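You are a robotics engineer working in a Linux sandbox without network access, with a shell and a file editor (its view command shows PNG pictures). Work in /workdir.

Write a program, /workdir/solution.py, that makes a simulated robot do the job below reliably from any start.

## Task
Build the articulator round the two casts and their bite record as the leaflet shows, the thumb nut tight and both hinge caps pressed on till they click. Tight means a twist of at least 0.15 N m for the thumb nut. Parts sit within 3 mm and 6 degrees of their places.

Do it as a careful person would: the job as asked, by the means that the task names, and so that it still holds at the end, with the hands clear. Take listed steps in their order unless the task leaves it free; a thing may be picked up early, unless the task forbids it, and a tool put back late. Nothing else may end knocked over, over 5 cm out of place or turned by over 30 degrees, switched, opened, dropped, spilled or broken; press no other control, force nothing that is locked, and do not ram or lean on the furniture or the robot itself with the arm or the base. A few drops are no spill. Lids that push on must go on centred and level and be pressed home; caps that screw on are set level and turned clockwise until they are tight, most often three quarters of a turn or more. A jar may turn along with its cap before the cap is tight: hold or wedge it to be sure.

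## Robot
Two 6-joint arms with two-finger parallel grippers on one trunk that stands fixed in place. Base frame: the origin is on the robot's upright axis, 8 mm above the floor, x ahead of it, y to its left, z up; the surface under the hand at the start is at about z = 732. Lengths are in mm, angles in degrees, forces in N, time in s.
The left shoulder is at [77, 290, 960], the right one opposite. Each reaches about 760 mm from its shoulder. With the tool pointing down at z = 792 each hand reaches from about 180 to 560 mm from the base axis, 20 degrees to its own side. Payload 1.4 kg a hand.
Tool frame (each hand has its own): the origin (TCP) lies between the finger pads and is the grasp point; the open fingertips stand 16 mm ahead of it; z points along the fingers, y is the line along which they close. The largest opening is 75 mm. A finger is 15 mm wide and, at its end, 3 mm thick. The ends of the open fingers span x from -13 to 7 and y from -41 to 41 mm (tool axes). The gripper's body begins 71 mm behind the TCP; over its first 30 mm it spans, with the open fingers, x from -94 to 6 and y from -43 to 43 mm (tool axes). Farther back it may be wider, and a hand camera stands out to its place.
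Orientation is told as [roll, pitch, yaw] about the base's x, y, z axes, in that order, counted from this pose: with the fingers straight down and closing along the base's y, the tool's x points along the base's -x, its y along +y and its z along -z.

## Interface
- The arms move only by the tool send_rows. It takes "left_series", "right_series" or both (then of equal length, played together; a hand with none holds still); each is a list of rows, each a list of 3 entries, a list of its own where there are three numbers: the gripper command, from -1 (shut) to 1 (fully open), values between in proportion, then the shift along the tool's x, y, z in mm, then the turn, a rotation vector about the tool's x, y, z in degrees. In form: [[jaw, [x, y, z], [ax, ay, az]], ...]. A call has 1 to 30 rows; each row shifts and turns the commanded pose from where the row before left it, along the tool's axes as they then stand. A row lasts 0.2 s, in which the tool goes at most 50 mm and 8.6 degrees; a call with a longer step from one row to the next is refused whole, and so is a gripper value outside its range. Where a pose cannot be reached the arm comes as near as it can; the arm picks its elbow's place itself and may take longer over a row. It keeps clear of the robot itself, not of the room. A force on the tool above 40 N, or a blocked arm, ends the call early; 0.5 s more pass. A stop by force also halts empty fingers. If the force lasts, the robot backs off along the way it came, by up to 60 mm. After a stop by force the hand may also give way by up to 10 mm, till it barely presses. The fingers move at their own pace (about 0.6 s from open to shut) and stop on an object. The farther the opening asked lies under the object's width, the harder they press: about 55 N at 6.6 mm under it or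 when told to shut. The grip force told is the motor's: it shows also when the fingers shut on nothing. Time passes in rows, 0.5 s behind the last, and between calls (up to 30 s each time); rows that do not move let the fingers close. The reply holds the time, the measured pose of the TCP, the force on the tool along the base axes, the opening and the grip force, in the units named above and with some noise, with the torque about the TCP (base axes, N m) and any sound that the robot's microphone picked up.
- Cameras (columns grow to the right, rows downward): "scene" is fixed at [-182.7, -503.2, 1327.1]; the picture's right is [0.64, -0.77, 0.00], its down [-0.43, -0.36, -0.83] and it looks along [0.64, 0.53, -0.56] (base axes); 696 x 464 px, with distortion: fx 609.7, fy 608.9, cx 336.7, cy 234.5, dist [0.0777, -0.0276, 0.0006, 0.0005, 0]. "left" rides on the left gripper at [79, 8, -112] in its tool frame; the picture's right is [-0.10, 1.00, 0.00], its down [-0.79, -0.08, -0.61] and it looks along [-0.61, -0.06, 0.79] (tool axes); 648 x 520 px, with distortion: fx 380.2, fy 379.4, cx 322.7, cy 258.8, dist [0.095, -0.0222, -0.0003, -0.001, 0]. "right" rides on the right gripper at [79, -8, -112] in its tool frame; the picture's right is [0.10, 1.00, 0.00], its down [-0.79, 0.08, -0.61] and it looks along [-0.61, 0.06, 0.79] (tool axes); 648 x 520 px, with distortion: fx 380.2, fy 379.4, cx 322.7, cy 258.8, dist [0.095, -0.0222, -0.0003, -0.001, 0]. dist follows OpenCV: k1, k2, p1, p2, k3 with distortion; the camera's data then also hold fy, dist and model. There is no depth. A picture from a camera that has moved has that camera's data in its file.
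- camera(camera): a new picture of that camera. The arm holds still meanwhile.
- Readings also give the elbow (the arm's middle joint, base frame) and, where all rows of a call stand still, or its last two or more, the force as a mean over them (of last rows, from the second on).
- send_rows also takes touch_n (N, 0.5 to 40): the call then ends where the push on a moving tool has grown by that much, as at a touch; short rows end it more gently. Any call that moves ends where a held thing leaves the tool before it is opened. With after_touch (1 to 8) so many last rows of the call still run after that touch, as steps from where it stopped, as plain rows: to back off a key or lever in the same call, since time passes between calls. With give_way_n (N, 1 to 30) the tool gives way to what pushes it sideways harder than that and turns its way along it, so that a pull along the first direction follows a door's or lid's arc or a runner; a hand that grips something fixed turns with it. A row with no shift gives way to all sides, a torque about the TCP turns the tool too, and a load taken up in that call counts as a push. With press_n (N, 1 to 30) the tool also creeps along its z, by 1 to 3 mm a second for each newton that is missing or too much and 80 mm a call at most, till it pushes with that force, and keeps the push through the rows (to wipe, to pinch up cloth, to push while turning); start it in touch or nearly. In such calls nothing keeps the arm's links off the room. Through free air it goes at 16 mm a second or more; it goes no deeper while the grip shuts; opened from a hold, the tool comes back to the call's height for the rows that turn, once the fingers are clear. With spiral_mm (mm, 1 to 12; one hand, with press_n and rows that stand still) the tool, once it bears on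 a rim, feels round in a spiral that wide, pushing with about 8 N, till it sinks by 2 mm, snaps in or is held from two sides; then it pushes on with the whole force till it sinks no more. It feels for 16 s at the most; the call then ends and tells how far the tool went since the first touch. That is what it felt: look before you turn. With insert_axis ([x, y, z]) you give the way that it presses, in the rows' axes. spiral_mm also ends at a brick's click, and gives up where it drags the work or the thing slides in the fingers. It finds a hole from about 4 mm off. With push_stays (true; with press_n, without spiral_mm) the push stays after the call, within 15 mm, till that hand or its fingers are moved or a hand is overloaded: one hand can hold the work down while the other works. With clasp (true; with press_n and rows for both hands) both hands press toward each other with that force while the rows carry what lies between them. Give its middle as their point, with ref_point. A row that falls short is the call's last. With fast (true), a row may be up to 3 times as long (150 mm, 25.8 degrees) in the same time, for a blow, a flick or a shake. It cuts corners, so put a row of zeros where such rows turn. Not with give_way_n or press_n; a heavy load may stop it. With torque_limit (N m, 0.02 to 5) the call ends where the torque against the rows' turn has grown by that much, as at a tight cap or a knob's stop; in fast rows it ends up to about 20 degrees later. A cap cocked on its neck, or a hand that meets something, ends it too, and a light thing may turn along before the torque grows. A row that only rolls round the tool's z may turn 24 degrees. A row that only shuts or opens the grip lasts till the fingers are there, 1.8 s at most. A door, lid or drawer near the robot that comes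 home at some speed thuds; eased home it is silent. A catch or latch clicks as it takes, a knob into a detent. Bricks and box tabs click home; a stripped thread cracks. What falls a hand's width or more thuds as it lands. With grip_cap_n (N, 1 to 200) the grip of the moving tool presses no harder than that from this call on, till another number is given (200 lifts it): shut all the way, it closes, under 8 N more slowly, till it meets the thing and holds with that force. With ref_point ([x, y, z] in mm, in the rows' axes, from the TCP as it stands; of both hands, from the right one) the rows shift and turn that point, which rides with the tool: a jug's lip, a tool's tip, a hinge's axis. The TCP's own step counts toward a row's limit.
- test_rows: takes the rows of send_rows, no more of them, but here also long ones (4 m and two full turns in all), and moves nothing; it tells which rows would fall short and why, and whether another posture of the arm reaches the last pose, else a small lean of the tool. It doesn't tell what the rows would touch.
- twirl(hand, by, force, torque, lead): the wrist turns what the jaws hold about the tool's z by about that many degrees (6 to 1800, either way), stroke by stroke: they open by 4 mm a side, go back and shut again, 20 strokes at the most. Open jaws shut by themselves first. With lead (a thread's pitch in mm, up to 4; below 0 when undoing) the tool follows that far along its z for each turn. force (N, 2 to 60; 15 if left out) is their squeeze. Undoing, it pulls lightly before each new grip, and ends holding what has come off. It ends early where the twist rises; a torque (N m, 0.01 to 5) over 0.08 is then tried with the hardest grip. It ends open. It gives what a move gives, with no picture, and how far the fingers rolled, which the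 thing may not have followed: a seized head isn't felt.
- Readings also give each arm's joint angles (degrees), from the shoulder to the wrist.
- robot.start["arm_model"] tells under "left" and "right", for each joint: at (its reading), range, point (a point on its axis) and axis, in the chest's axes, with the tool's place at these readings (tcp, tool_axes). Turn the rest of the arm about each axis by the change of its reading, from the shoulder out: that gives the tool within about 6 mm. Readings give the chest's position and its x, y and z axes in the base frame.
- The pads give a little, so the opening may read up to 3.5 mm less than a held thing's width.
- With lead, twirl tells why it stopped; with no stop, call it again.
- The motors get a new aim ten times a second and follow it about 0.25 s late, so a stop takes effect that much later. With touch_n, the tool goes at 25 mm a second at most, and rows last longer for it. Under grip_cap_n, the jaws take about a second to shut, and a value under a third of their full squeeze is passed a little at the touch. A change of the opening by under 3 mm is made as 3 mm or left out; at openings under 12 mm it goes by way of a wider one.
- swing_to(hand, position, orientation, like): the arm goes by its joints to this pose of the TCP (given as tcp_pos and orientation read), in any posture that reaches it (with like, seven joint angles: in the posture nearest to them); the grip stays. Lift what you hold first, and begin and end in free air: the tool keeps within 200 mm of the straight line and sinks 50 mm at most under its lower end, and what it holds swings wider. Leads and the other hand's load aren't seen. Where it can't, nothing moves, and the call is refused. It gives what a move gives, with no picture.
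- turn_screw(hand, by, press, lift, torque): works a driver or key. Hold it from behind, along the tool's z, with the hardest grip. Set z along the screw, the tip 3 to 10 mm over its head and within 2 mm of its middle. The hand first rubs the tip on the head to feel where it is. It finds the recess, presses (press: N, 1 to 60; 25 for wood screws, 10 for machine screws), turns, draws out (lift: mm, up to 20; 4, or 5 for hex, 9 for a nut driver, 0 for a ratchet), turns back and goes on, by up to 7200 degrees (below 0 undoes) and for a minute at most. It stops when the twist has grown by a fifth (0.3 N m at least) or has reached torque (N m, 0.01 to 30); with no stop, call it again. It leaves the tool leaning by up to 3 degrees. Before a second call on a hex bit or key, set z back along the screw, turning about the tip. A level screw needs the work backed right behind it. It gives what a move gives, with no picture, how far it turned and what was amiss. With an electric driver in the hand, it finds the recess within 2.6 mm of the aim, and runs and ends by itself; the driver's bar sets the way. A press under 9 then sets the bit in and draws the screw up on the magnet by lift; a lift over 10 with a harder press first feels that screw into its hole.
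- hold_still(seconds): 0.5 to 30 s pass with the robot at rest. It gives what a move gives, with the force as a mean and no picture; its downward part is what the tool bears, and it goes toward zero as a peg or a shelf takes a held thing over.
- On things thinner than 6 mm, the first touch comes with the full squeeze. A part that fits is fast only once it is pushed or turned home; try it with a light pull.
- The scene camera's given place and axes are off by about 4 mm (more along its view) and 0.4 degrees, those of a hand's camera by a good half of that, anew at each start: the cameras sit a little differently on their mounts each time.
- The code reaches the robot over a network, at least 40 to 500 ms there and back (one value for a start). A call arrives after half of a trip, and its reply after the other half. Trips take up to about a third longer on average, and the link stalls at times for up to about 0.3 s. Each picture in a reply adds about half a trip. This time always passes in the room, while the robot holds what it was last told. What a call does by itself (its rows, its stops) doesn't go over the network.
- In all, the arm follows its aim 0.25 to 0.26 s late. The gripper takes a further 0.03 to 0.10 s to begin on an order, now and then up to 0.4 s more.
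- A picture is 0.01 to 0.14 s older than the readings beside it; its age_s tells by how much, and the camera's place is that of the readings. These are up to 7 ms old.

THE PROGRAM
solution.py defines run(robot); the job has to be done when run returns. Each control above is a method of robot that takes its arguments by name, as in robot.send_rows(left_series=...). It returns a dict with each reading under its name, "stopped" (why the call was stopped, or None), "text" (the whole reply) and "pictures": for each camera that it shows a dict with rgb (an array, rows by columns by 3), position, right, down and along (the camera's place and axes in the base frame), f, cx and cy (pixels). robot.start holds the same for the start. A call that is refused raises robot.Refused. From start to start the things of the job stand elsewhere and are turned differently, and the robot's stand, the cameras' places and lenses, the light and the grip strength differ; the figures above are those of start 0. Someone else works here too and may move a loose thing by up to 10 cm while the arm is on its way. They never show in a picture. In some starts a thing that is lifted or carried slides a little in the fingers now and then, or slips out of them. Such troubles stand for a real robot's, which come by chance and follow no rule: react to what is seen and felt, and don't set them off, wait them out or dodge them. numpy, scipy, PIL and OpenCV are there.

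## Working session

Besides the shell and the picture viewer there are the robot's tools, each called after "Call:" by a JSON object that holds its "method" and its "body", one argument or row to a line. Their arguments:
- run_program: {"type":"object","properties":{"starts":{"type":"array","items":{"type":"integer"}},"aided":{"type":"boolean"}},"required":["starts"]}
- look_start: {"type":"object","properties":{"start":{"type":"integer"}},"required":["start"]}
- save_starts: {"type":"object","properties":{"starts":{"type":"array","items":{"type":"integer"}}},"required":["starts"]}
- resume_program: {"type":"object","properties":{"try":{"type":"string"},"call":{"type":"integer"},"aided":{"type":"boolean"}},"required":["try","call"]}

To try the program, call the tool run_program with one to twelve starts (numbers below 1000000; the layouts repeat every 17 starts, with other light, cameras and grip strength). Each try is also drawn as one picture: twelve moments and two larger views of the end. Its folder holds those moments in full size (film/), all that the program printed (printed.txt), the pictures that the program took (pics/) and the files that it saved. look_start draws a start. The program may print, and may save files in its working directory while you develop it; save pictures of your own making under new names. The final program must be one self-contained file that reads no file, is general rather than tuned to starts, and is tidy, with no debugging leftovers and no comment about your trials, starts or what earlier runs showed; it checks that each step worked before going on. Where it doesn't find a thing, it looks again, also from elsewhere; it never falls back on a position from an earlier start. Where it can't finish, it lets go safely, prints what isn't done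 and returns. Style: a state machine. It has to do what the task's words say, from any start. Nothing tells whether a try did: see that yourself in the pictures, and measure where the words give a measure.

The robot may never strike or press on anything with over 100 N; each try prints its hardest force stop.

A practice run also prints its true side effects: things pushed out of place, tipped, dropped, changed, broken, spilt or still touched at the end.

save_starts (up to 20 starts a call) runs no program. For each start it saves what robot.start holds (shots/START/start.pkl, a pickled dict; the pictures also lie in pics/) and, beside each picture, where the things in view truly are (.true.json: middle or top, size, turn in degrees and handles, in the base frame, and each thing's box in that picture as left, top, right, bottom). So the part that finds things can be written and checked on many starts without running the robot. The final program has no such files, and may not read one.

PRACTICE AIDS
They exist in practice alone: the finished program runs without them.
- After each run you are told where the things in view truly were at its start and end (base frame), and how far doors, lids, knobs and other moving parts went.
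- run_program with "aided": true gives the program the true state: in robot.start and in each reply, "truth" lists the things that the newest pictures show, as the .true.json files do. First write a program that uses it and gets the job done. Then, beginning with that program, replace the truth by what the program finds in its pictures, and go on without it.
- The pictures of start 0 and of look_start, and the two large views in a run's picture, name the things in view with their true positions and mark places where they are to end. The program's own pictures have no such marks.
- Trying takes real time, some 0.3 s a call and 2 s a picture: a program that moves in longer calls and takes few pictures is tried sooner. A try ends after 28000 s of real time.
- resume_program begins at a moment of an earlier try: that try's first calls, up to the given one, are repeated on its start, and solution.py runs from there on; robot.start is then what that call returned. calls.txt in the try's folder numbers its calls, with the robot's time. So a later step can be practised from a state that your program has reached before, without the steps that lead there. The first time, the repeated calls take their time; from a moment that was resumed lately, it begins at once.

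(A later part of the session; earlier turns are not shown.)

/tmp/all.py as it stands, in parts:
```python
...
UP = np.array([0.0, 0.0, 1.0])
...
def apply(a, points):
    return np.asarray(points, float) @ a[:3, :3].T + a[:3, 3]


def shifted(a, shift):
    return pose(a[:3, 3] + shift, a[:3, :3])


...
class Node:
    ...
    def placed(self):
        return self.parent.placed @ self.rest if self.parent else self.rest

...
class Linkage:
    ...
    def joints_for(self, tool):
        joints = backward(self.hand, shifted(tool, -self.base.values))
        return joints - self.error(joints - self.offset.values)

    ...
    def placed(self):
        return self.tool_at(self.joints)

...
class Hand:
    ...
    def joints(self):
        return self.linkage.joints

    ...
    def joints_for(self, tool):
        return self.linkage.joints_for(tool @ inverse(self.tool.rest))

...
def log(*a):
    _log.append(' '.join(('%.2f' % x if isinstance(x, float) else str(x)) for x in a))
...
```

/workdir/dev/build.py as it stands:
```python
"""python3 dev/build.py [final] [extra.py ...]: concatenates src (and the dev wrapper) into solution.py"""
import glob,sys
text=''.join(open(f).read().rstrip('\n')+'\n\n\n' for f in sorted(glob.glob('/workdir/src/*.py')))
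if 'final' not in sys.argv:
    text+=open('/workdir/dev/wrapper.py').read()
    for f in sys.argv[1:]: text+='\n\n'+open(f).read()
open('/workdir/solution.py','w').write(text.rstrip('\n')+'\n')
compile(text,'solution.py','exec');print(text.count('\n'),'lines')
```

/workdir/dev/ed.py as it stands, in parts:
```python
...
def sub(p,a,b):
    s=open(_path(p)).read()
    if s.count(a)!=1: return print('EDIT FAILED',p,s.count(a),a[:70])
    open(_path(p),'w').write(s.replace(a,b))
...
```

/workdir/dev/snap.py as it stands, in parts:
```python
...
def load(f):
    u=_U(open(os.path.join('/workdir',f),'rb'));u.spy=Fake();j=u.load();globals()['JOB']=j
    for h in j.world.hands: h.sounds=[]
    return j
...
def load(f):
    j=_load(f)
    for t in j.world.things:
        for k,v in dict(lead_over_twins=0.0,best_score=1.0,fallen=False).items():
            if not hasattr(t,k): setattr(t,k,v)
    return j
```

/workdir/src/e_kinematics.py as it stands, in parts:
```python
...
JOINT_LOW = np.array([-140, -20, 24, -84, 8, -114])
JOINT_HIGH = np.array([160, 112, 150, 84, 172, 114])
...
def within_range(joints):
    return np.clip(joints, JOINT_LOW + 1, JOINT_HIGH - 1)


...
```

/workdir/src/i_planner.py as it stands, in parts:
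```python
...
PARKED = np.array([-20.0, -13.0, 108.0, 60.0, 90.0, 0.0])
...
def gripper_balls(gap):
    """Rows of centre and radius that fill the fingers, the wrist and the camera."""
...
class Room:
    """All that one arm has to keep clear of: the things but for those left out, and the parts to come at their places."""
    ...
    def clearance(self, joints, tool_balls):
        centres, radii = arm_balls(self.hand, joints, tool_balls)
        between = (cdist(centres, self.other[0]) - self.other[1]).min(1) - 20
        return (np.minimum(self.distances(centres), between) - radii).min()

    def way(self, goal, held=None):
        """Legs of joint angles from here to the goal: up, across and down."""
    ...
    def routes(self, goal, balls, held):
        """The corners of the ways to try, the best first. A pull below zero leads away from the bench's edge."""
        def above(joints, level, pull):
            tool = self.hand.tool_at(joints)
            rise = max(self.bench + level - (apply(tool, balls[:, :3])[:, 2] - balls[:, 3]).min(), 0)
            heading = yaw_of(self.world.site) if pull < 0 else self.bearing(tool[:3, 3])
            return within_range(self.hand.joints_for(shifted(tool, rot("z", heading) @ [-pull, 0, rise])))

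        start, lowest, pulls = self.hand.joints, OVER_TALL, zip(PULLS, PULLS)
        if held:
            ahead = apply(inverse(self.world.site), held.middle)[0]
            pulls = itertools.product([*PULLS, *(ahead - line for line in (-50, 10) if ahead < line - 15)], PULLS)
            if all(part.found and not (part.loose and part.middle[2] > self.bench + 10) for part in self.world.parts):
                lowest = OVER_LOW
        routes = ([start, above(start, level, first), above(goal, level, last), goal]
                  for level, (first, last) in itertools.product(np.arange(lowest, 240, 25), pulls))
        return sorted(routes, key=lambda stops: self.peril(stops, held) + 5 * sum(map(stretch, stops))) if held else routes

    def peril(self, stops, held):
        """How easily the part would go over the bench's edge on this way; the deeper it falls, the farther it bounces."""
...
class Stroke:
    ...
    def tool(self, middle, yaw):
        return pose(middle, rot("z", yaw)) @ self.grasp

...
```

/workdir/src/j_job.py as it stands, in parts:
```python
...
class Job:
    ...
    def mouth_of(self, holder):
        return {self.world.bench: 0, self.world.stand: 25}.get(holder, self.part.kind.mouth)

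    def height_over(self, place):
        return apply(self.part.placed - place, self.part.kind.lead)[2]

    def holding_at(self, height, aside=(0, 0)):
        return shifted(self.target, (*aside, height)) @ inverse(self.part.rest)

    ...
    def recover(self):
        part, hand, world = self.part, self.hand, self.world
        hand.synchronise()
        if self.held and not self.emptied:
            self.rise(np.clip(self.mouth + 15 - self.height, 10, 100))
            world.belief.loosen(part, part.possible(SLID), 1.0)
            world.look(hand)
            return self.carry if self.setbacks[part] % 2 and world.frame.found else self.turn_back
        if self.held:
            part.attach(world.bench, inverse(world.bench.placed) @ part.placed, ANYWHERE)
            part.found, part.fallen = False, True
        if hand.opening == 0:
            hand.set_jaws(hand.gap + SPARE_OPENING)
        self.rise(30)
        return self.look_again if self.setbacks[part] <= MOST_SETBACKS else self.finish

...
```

```bash
cd /workdir && cat > /tmp/j3.py <<'E'
import re,glob,numpy as np
rows=[]
for f in sorted(glob.glob('runs/0[345]*/log.txt')):
    st=''
    for l in open(f):
        if l[0].isupper(): st=l.split('#')[0]
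        m=re.match(r'\s+follow #(\d+) (\w) (\d+) \[(.*?)\] q \[(.*?)\] err \[(.*?)\]',l)
        if m:
            q=np.array(m[5].split(),float);e=np.array(m[6].split(),float)
            if q[2]-e[2]<40: rows.append((q[2]-e[2],e[2],f[5:-8],m[1],st))
rows.sort()
for r in rows:
    if r[0]<33 or abs(r[1])>2: print('%.0f %.1f %s #%s %s'%r)
print(len(rows))
E
python3 /tmp/j3.py | head -70; grep -n "within_range" src/*
```

```text
14 10.3 044_start53 #255 BRING bite record 
25 -8.5 057_start5002 #404 BRING arm 
25 -0.6 054_start1002 #401 BRING lower cast 
25 -2.6 046_start64 #439 BRING left post 
25 -4.6 045_start1002 #259 APPROACH incisal table 
25 2.4 050_start3005 #302 BRING left post 
25 -5.7 037_start45 #349 APPROACH thumb nut 
25 1.3 050_start3005 #303 BRING left post 
25 -0.7 043_start60 #1429 BRING right cap 
25 -3.7 031_start33 #924 RECOVER right cap 
25 1.3 030_start22 #220 BRING left post 
25 1.3 030_start28 #441 BRING thumb nut 
25 -0.8 054_start1002 #467 BRING bite record 
25 2.2 044_start53 #259 BRING bite record 
25 -4.8 044_start1002 #141 RECOVER incisal table 
25 -0.9 030_start14 #674 BRING left cap 
25 1.1 046_start54 #934 SEARCH arm 
25 -1.9 054_start4000 #386 BRING arm 
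25 0.1 030_start14 #662 APPROACH left cap 
25 4.1 051_start3005 #301 BRING left post 
25 2.1 057_start5001 #863 BRING right cap 
25 -0.9 044_start1002 #178 RECOVER incisal table 
25 -3.0 030_start28 #735 BRING left cap 
25 -0.0 044_start1002 #148 APPROACH incisal table 
25 -1.0 043_start60 #325 BRING left post 
25 -1.1 044_start53 #257 RECOVER bite record 
25 1.9 057_start5004 #766 APPROACH left cap 
25 -1.1 046_start62 #291 RECOVER left post 
25 -0.1 037_start48 #673 RELEASE left cap 
25 -0.2 057_start5002 #319 BRING left post 
25 2.8 030_start30 #321 BRING left post 
25 3.8 042_start1067 #293 BRING left post 
25 -1.2 042_start1045 #264 BRING left post 
25 1.7 031_start38 #281 BRING left post 
25 -0.3 057_start5007 #265 BRING left post 
25 1.7 031_start44 #384 BRING arm 
25 5.7 054_start1015 #761 BRING right cap 
25 -1.4 037_start48 #648 BRING left cap 
25 0.6 043_start55 #829 BRING left post 
25 5.6 044_start1002 #64 BRING incisal table 
25 3.6 044_start1002 #175 APPROACH incisal table 
25 -3.5 037_start32 #627 BRING left cap 
25 0.5 057_start5009 #679 BRING left cap 
25 1.5 054_start1015 #414 BRING thumb nut 
26 2.2 044_start1002 #151 RECOVER incisal table 
26 1.2 031_start41 #282 RELEASE left post 
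26 1.0 051_start2016 #394 BRING arm 
26 2.0 031_start35 #280 BRING left post 
26 1.9 053_start4006 #687 BRING left cap 
26 -3.3 031_start43 #277 BRING left post 
26 -0.3 044_start1002 #204 APPROACH incisal table 
26 3.5 044_start1002 #184 APPROACH incisal table 
27 0.4 044_start1002 #207 RECOVER incisal table 
27 2.2 044_start1002 #139 APPROACH incisal table 
27 -4.2 053_start4002 #267 BRING left post 
28 -0.6 043_start52 #1332 BRING right cap 
28 0.4 054_start50 #899 APPROACH right cap 
28 -2.8 054_start1002 #64 APPROACH incisal table 
28 -0.8 046_start62 #574 APPROACH thumb nut 
28 1.9 044_start1002 #176 APPROACH incisal table 
28 0.8 046_start61 #992 BRING right post 
29 -0.5 054_start1015 #289 BRING left post 
29 -1.7 045_start1002 #260 APPROACH incisal table 
29 2.0 044_start53 #250 BRING bite record 
29 -2.0 057_start5000 #253 BRING left post 
29 -0.1 046_start59 #338 BRING left post 
29 -0.1 057_start5001 #292 RELEASE right post 
29 0.8 044_start1002 #187 RECOVER incisal table 
29 -1.3 037_start47 #51 BRING left cap 
29 -1.4 046_start62 #287 GRIP left post 
src/e_kinematics.py:50:def within_range(joints):
src/i_planner.py:105:            return within_range(self.hand.joints_for(shifted(tool, rot("z", heading) @ [-pull, 0, rise])))
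src/j_job.py:148:        hand.follow(hand.line(hand.joints, within_range(hand.joints_for(goal)), 6))
```

```bash
cd /workdir && cat dev/snap.py dev/py dev/ed.py; cat > dev/way2.py <<'E'
"""dev/py way2.py RUNPREFIX..: for each lift snapshot, the way from PARKED to over the pick and the carry; prints worst clearance shortfall and least J3"""
from snap import *
out={}
def measure(room,h,legs,balls):
    path=np.vstack(legs) if len(legs) else h.joints[None]
    return path[:,2].min(),min(room.clearance(q,balls) for q in path),len(path)
for run in sorted(sum([glob.glob(f'/workdir/runs/{r}*') for r in sys.argv[1:]],[])):
    for f in sorted(glob.glob(run+'/s*_lift.pkl')):
        j=load(f);w=j.world;h=j.hand;p=j.part
        holder,rest=j.move.origin
        up=j.mouth_of(holder)+25-j.height_over(holder.placed@rest)
        if up<12: continue
        top=within_range(h.joints_for(shifted(h.tool.placed,(up-5)*UP)))
        goal=h.joints_for(j.holding_at(j.mouth+15))
        if min(top[2],goal[2])>62: continue
        h.linkage.joints=top
        room=Room(w,h,[p],other_joints=h.other.joints)
        balls=np.vstack([gripper_balls(round(h.gap)),np.c_[apply(p.rest,p.shape.skin),np.full(len(p.shape.skin),2.0)]])
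        r=[]
        for start,g,held in ((top,goal,p),(PARKED,top,None),(goal,PARKED,None)):
            h.linkage.joints=start
            try: r.append(measure(room,h,room.way(g,held),balls if held else gripper_balls(round(h.gap))))
            except Setback: r.append((np.nan,)*3)
        out[f]=(p.name,top[2],goal[2],np.array(r))
pickle.dump(out,open('/tmp/way2_%s.pkl'%os.environ.get('SRC','src').split('/')[-1],'wb'))
E
cat > /tmp/e.py <<'E'
from ed import *
sub('src/e_kinematics.py','''def within_range(joints):
    return np.clip(joints, JOINT_LOW + 1, JOINT_HIGH - 1)''','''def within_range(joints, elbow_leeway=1):
    return np.clip(joints, JOINT_LOW + [1, 1, elbow_leeway, 1, 1, 1], JOINT_HIGH - 1)''')
sub('src/i_planner.py','''@ [-pull, 0, rise])))''','''@ [-pull, 0, rise])), elbow_leeway=8)''')
E
echo ok
```

```text
"""from snap import * ; job=load('runs/X/s....pkl')"""
import sys,os,glob,json,re,pickle,time
os.environ['OPENBLAS_NUM_THREADS']='1'
text=''.join(open(f).read()+'\n' for f in sorted(glob.glob('/workdir/'+os.environ.get('SRC','src')+'/*.py')))+open('/workdir/dev/wrapper.py').read()
open('/tmp/all.py','w').write(text);exec(compile(text,'/tmp/all.py','exec'))
def pic(f):
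    d=json.load(open(f[:-3]+'json'));d['rgb']=cv2.imread(f)[...,::-1];return d
class Fake:
    Refused=RuntimeError;pics=0;clock=0;truth=[];n=0
    def camera(s,camera): return {'pictures':{camera:pic(s.file)}}
def load(f):
    u=_U(open(os.path.join('/workdir',f),'rb'));u.spy=Fake();j=u.load();globals()['JOB']=j
    for h in j.world.hands: h.sounds=[]
    return j
_load=load
def load(f):
    j=_load(f)
    for t in j.world.things:
        for k,v in dict(lead_over_twins=0.0,best_score=1.0,fallen=False).items():
            if not hasattr(t,k): setattr(t,k,v)
    return j
#!/bin/bash
cd /workdir/dev; PYTHONPATH=/workdir/dev:$PYTHONPATH exec python3 "$@"
def _path(p): return '/workdir/'+(p if '/' in p else 'src/'+p)+('' if p.endswith('.py') else '.py')
def sub(p,a,b):
    s=open(_path(p)).read()
    if s.count(a)!=1: return print('EDIT FAILED',p,s.count(a),a[:70])
    open(_path(p),'w').write(s.replace(a,b))
def between(p,a,b,new):
    """replaces from a up to (not including) b; b None = end of file"""
    s=open(_path(p)).read()
    if s.count(a)!=1 or (b and b not in s[s.index(a)+1:]): return print('EDIT FAILED',p,s.count(a),a[:70])
    i=s.index(a);j=s.index(b,i+1) if b else len(s)
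    open(_path(p),'w').write(s[:i]+new+s[j:])
ok
```

```bash
cd /workdir && dev/py /tmp/e.py && (SRC=bak/src_n dev/py way2.py 054 057 053 & dev/py way2.py 054 057 053; wait) && cat > /tmp/c.py <<'E'
import pickle,numpy as np
np.set_printoptions(suppress=True,precision=0,linewidth=200)
A,B=[pickle.load(open(f'/tmp/way2_{s}.pkl','rb')) for s in ('src_n','src')]
print(len(A))
for f in A:
    a,b=A[f][3],B[f][3]
    if not np.allclose(a,b,atol=0.6,equal_nan=True): print(f[14:-9],A[f][0],'%.0f %.0f'%A[f][1:3],a.ravel(),b.ravel())
E
python3 /tmp/c.py
```

```text
150
053_start4002/s0121 lower cast 71 57 [25. 12. 30. 67. 32. 25. 54. 34. 21.] [32. 12. 28. 67. 32. 25. 54. 34. 21.]
053_start4002/s0263 left post 88 35 [29. 13. 16. 88. 21. 18. 32. 23. 28.] [35.  5. 32. 88. 21. 18. 32. 23. 28.]
054_start1002/s0073 incisal table 31 141 [ 38.   9.  29.  25.   4.  28. 108.  29.  15.] [ 38.   9.  29.  31.   4.  38. 108.  29.  15.]
054_start1002/s0398 lower cast 56 88 [25. 12. 32. 51. 28. 23. 86. 32. 14.] [32. 12. 31. 51. 28. 23. 86. 32. 14.]
054_start1002/s0464 bite record 60 108 [ 25.  13.  27.  55.  25.  26. 108.  35.  12.] [ 32.  13.  29.  55.  25.  26. 108.  35.  12.]
054_start1002/s0618 left post 91 61 [32. 13. 27. 91. 31. 10. 69. 25. 13.] [32. 13. 29. 91. 31. 10. 69. 25. 13.]
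054_start1015/s0286 left post 53 70 [31. 13. 16. 53. 10. 37. 76. 26. 15.] [32. 13. 22. 53. 10. 37. 76. 26. 15.]
054_start1015/s0411 thumb nut 58 61 [25. 13. 22. 52. 23. 28. 69. 27. 14.] [32. 13. 21. 52. 23. 28. 69. 27. 14.]
054_start1015/s0758 right cap 55 113 [ 25.  16.  29.  55.  16.  41. 108.  27.  18.] [ 32.  16.  29.  55.  16.  41. 108.  27.  18.]
054_start4000/s0232 left post 97 42 [26. 13. 21. 97. 25. 17. 40. 20. 27.] [37. 13. 16. 97. 25. 17. 40. 20. 27.]
054_start4000/s0381 arm 59 90 [25. 16. 27. 54. 22. 34. 93. 23. 19.] [32. 16. 30. 54. 22. 34. 93. 23. 19.]
054_start4000/s0383 arm 58 90 [25. 16. 27. 53. 21. 33. 93. 23. 19.] [32. 16. 29. 53. 21. 33. 93. 23. 19.]
054_start50/s0906 right cap 33 58 [39. 15. 31. 28. 14. 28. 65. 25. 25.] [39. 15. 31. 32. 14. 27. 65. 25. 25.]
054_start50/s0961 incisal pin 52 82 [52. 12. 20. 50. 23. 23. 86. 70. 24.] [32. 12. 23. 50. 23. 23. 86. 70. 24.]
057_start5000/s0249 left post 95 53 [29. 13. 27. 95. 27. 14. 60. 19. 23.] [41. 13. 23. 95. 27. 14. 60. 19. 23.]
057_start5001/s0368 thumb nut 91 50 [25. 14. 26. 87. 25. 27. 59. 26. 20.] [40. 14. 30. 87. 25. 27. 59. 26. 20.]
057_start5001/s0860 right cap 86 61 [25. 16. 28. 83. 25. 32. 67. 25. 23.] [32. 16. 31. 83. 25. 32. 67. 25. 23.]
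057_start5002/s0316 left post 53 78 [25. 10. 26. 53. 19. 20. 83. 28. 16.] [32.  8. 26. 53. 19. 20. 83. 28. 16.]
057_start5002/s0399 arm 53 81 [25. 15. 23. 46. 22. 28. 86. 24. 16.] [32. 15. 24. 46. 22. 28. 86. 24. 16.]
057_start5002/s0401 arm 52 80 [25. 15. 23. 45. 26. 28. 85. 29. 16.] [32. 15. 22. 45. 26. 28. 85. 29. 16.]
057_start5003/s0223 left post 97 43 [28. 13. 20. 97. 25. 17. 41. 22. 27.] [38. 13. 16. 97. 25. 17. 41. 22. 27.]
057_start5008/s0692 left cap 91 56 [50. 16. 24. 87. 18. 25. 65. 31. 15.] [32. 16. 31. 87. 18. 25. 65. 31. 15.]
057_start5009/s0676 left cap 42 126 [ 25.  13.  35.  42.   8.  39. 108.  30.  25.] [ 46.   8.  40.  42.   8.  39. 108.  30.  25.]
```

```bash
cd /workdir && cat > /tmp/e.py <<'E'
from ed import *
sub('src/e_kinematics.py','''    return np.clip(joints, JOINT_LOW + [1, 1, elbow_leeway, 1, 1, 1], JOINT_HIGH - 1)''','''    """An elbow that is too straight is bent, and the shoulder and the wrist make up for it."""
    bend = max(JOINT_LOW[2] + elbow_leeway - joints[2], 0)
    return np.clip(joints + bend * np.array([0, -0.5, 1, -0.5, 0, 0]), JOINT_LOW + 1, JOINT_HIGH - 1)''')
E
dev/py /tmp/e.py && dev/py way2.py 054 057 053 && python3 /tmp/c.py
```

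```text
150
053_start4002/s0121 lower cast 71 57 [25. 12. 30. 67. 32. 25. 54. 34. 21.] [31. 12. 28. 67. 32. 25. 54. 34. 21.]
053_start4002/s0227 upper cast 56 66 [38. 12. 27. 51. 20. 26. 73. 41. 19.] [32. 12. 26. 51. 20. 26. 73. 41. 19.]
053_start4002/s0263 left post 88 35 [29. 13. 16. 88. 21. 18. 32. 23. 28.] [32.  6. 28. 88. 21. 18. 32. 23. 28.]
054_start1002/s0073 incisal table 31 141 [ 38.   9.  29.  25.   4.  28. 108.  29.  15.] [ 38.   9.  29.  31.   4.  28. 108.  29.  15.]
054_start1002/s0398 lower cast 56 88 [25. 12. 32. 51. 28. 23. 86. 32. 14.] [32. 12. 30. 51. 28. 23. 86. 32. 14.]
054_start1002/s0464 bite record 60 108 [ 25.  13.  27.  55.  25.  26. 108.  35.  12.] [ 32.  13.  27.  55.  25.  26. 108.  35.  12.]
054_start1015/s0286 left post 53 70 [31. 13. 16. 53. 10. 37. 76. 26. 15.] [32. 13. 16. 53. 10. 37. 76. 26. 15.]
054_start1015/s0411 thumb nut 58 61 [25. 13. 22. 52. 23. 28. 69. 27. 14.] [32. 13. 23. 52. 23. 28. 69. 27. 14.]
054_start1015/s0758 right cap 55 113 [ 25.  16.  29.  55.  16.  41. 108.  27.  18.] [ 32.  16.  29.  55.  16.  41. 108.  27.  18.]
054_start1045/s0250 left post 54 83 [51.  8. 26. 54. 20. 23. 87. 28. 19.] [32. 13. 20. 54. 20. 23. 87. 28. 19.]
054_start1045/s0252 left post 52 83 [37.  4. 29. 52. 19. 23. 87. 28. 19.] [32.  9. 20. 52. 19. 23. 87. 28. 19.]
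054_start4000/s0232 left post 97 42 [26. 13. 21. 97. 25. 17. 40. 20. 27.] [32.  8. 24. 97. 25. 17. 40. 20. 27.]
054_start4000/s0381 arm 59 90 [25. 16. 27. 54. 22. 34. 93. 23. 19.] [32. 16. 22. 54. 22. 34. 93. 23. 19.]
054_start4000/s0383 arm 58 90 [25. 16. 27. 53. 21. 33. 93. 23. 19.] [32. 16. 23. 53. 21. 33. 93. 23. 19.]
054_start4002/s0209 upper cast 57 67 [39. 12. 27. 52. 21. 26. 73. 43. 19.] [32. 12. 26. 52. 21. 26. 73. 43. 19.]
054_start4002/s0242 left post 89 39 [34. 13. 16. 89. 21. 18. 36. 22. 28.] [32.  8. 25. 89. 21. 18. 36. 22. 28.]
054_start4005/s0650 left cap 91 55 [48. 16. 24. 91. 23. 27. 64. 31. 14.] [32. 16. 27. 91. 23. 27. 64. 31. 14.]
054_start50/s0331 arm 51 96 [54. 15. 21. 47. 22. 29. 98. 23. 18.] [32. 15. 24. 47. 22. 29. 98. 23. 18.]
054_start50/s0333 arm 50 96 [53. 15. 21. 44. 21. 29. 98. 23. 18.] [32. 15. 24. 44. 21. 29. 98. 23. 18.]
054_start50/s0906 right cap 33 58 [39. 15. 31. 28. 14. 28. 65. 25. 25.] [39. 15. 31. 32. 14. 28. 65. 25. 25.]
054_start50/s0961 incisal pin 52 82 [52. 12. 20. 50. 23. 23. 86. 70. 24.] [32. 12. 24. 50. 23. 23. 86. 70. 24.]
054_start59/s0289 left post 52 82 [35.  8. 29. 50. 19. 24. 86. 27. 19.] [32. 12. 20. 50. 19. 24. 86. 27. 19.]
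057_start5000/s0249 left post 95 53 [29. 13. 27. 95. 27. 14. 60. 19. 23.] [32. 13. 26. 95. 27. 14. 60. 19. 23.]
057_start5001/s0221 left post 44 80 [46. 13. 25. 44. 32. 25. 84. 27. 20.] [32. 13. 22. 44. 32. 25. 84. 27. 20.]
057_start5001/s0368 thumb nut 91 50 [25. 14. 26. 87. 25. 27. 59. 26. 20.] [32. 14. 24. 87. 25. 27. 59. 26. 20.]
057_start5001/s0860 right cap 86 61 [25. 16. 28. 83. 25. 32. 67. 25. 23.] [32. 16. 26. 83. 25. 32. 67. 25. 23.]
057_start5002/s0316 left post 53 78 [25. 10. 26. 53. 19. 20. 83. 28. 16.] [32. 12. 18. 53. 19. 20. 83. 28. 16.]
057_start5002/s0399 arm 53 81 [25. 15. 23. 46. 22. 28. 86. 24. 16.] [32. 15. 20. 46. 22. 28. 86. 24. 16.]
057_start5002/s0401 arm 52 80 [25. 15. 23. 45. 26. 28. 85. 29. 16.] [32. 15. 20. 45. 26. 28. 85. 29. 16.]
057_start5002/s0812 right cap 57 82 [51. 13. 28. 57. 11. 35. 86. 26. 23.] [51. 13. 28. 32. 13. 30. 86. 26. 23.]
057_start5003/s0223 left post 97 43 [28. 13. 20. 97. 25. 17. 41. 22. 27.] [32.  9. 26. 97. 25. 17. 41. 22. 27.]
057_start5005/s0112 lower cast 104 14 [ 14.  12.  34. 102.  33.  24.  28.  42.  40.] [ 14.  12.  34. 102.  33.  24.  18.  43.  29.]
057_start5005/s0240 upper cast 55 64 [33. 12. 27. 50. 20. 26. 71. 43. 18.] [31. 12. 26. 50. 20. 26. 71. 43. 18.]
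057_start5006/s0265 left post 52 81 [35.  7. 30. 52. 19. 23. 86. 29. 19.] [32. 12. 19. 52. 19. 23. 86. 29. 19.]
057_start5008/s0692 left cap 91 56 [50. 16. 24. 87. 18. 25. 65. 31. 15.] [32. 16. 28. 87. 18. 25. 65. 31. 15.]
057_start5009/s0676 left cap 42 126 [ 25.  13.  35.  42.   8.  39. 108.  30.  25.] [ 32.  13.  33.  42.   8.  39. 108.  30.  25.]
```

```bash
cd /workdir && python3 -c "
import pickle
s=pickle.load(open('runs/057_start5002/start.pkl','rb'))
m=s['arm_model']['left']
print(m)
c=pickle.load(open('runs/057_start5002/calls.pkl','rb'))
for i in (402,403,404): print(c[i][0],c[i][2]['text'][:700]);print()
c=pickle.load(open('runs/044_start53/calls.pkl','rb'))
for i in (254,): print(c[i][0],c[i][2]['text'][:900]);print()
"
```

```text
{'at': [16.76, 14.44, 0.0, 91.45, 74.16, 89.68, 16.53], 'range': [[-148.0, 173.0], [-88.0, 118.0], [0.0, 0.0], [2.0, 175.0], [-88.0, 88.0], [2.0, 178.0], [-118.0, 118.0]], 'point': [[60.0, 300.0, -40.9], [79.1, 294.2, 0.0], [79.1, 294.2, 0.0], [142.2, 275.2, 255.7], [383.5, 202.5, 246.3], [421.3, 191.2, 172.2], [383.4, 202.4, 137.0]], 'axis': [[0.0, 0.0, -1.0], [0.2884, 0.9575, 0.0], [0.0, 0.0, 0.0], [0.2884, 0.9575, 0.0], [0.2884, 0.9575, 0.0], [0.9575, -0.2884, -0.001], [0.0026, 0.005, 1.0]], 'slides': [False, False, False, False, False, False, False], 'tcp': [339.1, 201.9, 6.1], 'tool_axes': [[-1.0, 0.004, 0.0026], [0.004, 1.0, -0.005], [-0.0026, -0.005, -1.0]]}
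camera taken

send_rows clock: 825.1
left_tcp_pos: [450.5, -48.0, 908.4]
left_orientation: [-0.8, -23.8, 26.0]
left_ft_force: [-2.1, 1.0, -0.7]
left_torque: [-0.02, 0.02, -0.03]
left_finger_gap: 25.7
left_grip_force: 45.6
left_joint angles: [44.4, 66.9, 0.0, 16.5, 87.4, 112.0, 68.4]
left_elbow: [248.0, 116.0, 1064.0]
right_tcp_pos: [315.8, -393.0, 1019.6]
right_orientation: [-0.6, -25.8, -20.0]
right_ft_force: [1.5, 0.6, -0.7]
right_torque: [-0.01, -0.04, -0.03]
right_finger_gap: 33.7
right_grip_force: 0.0
right_joint angles: [-19.6, -13.6, 0.0, 108.6, 59.2, 90.7, 0.4]
right_elbow: [20.2, -286.0, 1216.9]
left joints allow a turn about the tool's z of: [0.0, -40.0]
chest position: [0.1, -0.1, 959.9]
chest axes: [[1.

send_rows clock: 828.3
left_tcp_pos: [467.1, 111.2, 982.1]
left_orientation: [0.8, -22.0, 0.4]
left_ft_force: [0.1, 0.0, -0.6]
left_torque: [0.03, 0.09, 0.02]
left_finger_gap: 25.7
left_grip_force: 45.3
left_joint angles: [26.4, 31.1, 0.0, 64.4, 65.1, 100.4, 25.1]
left_elbow: [200.1, 231.2, 1186.1]
right_tcp_pos: [315.8, -393.0, 1019.6]
right_orientation: [-0.6, -25.8, -20.0]
right_ft_force: [0.8, 0.3, -0.3]
right_torque: [-0.02, 0.0, -0.06]
right_finger_gap: 33.7
right_grip_force: 0.0
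right_joint angles: [-19.6, -13.6, 0.0, 108.6, 59.2, 90.7, 0.4]
right_elbow: [20.2, -286.0, 1216.9]
left joints allow a turn about the tool's z of: [150.0, -90.0]
chest position: [0.1, -0.1, 959.9]
chest axes: [[1.0, 0.

send_rows clock: 479.3
left_tcp_pos: [456.7, -18.5, 850.3]
left_orientation: [5.3, 0.4, -95.4]
left_ft_force: [-3.0, 2.1, 0.4]
left_torque: [-0.05, -0.02, -0.02]
left_finger_gap: 47.8
left_grip_force: 11.0
left_joint angles: [43.8, 70.5, 0.0, 23.9, 81.7, 93.6, -51.8]
left_elbow: [253.8, 114.0, 1048.0]
right_tcp_pos: [316.5, -393.4, 1021.0]
right_orientation: [-0.1, -25.0, -20.2]
right_ft_force: [-0.5, 1.0, -0.1]
right_torque: [0.0, -0.02, -0.01]
right_finger_gap: 75.1
right_grip_force: 0.1
right_joint angles: [-19.9, -12.7, 0.0, 107.4, 60.3, 90.2, 0.3]
right_elbow: [23.9, -287.0, 1217.8]
left joints allow a turn about the tool's z of: [60.0, 0.0]
chest position: [0.2, -0.1, 959.9]
chest axes: [[1.0, 0.0, 0.0], [0.0, 1.0, 0.0], [0.0, 0.0, 1.0]]
```

```bash
cd /workdir && cat > /tmp/e.py <<'E'
from ed import *
sub('src/i_planner.py','self.peril(stops, held) + 5 * sum','self.peril(stops, held) + 8 * sum')
sub('src/j_job.py','''            return self.carry if self.setbacks[part] % 2 and world.frame.found else self.turn_back
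''','''            if not self.emptied:
                return self.carry if self.setbacks[part] % 2 and world.frame.found else self.turn_back
''')
E
dev/py /tmp/e.py && awk 'length>130{print FILENAME": "FNR" "length}' src/* && cp -r src bak/src_o && python3 dev/build.py
```

```text
2877 lines
```

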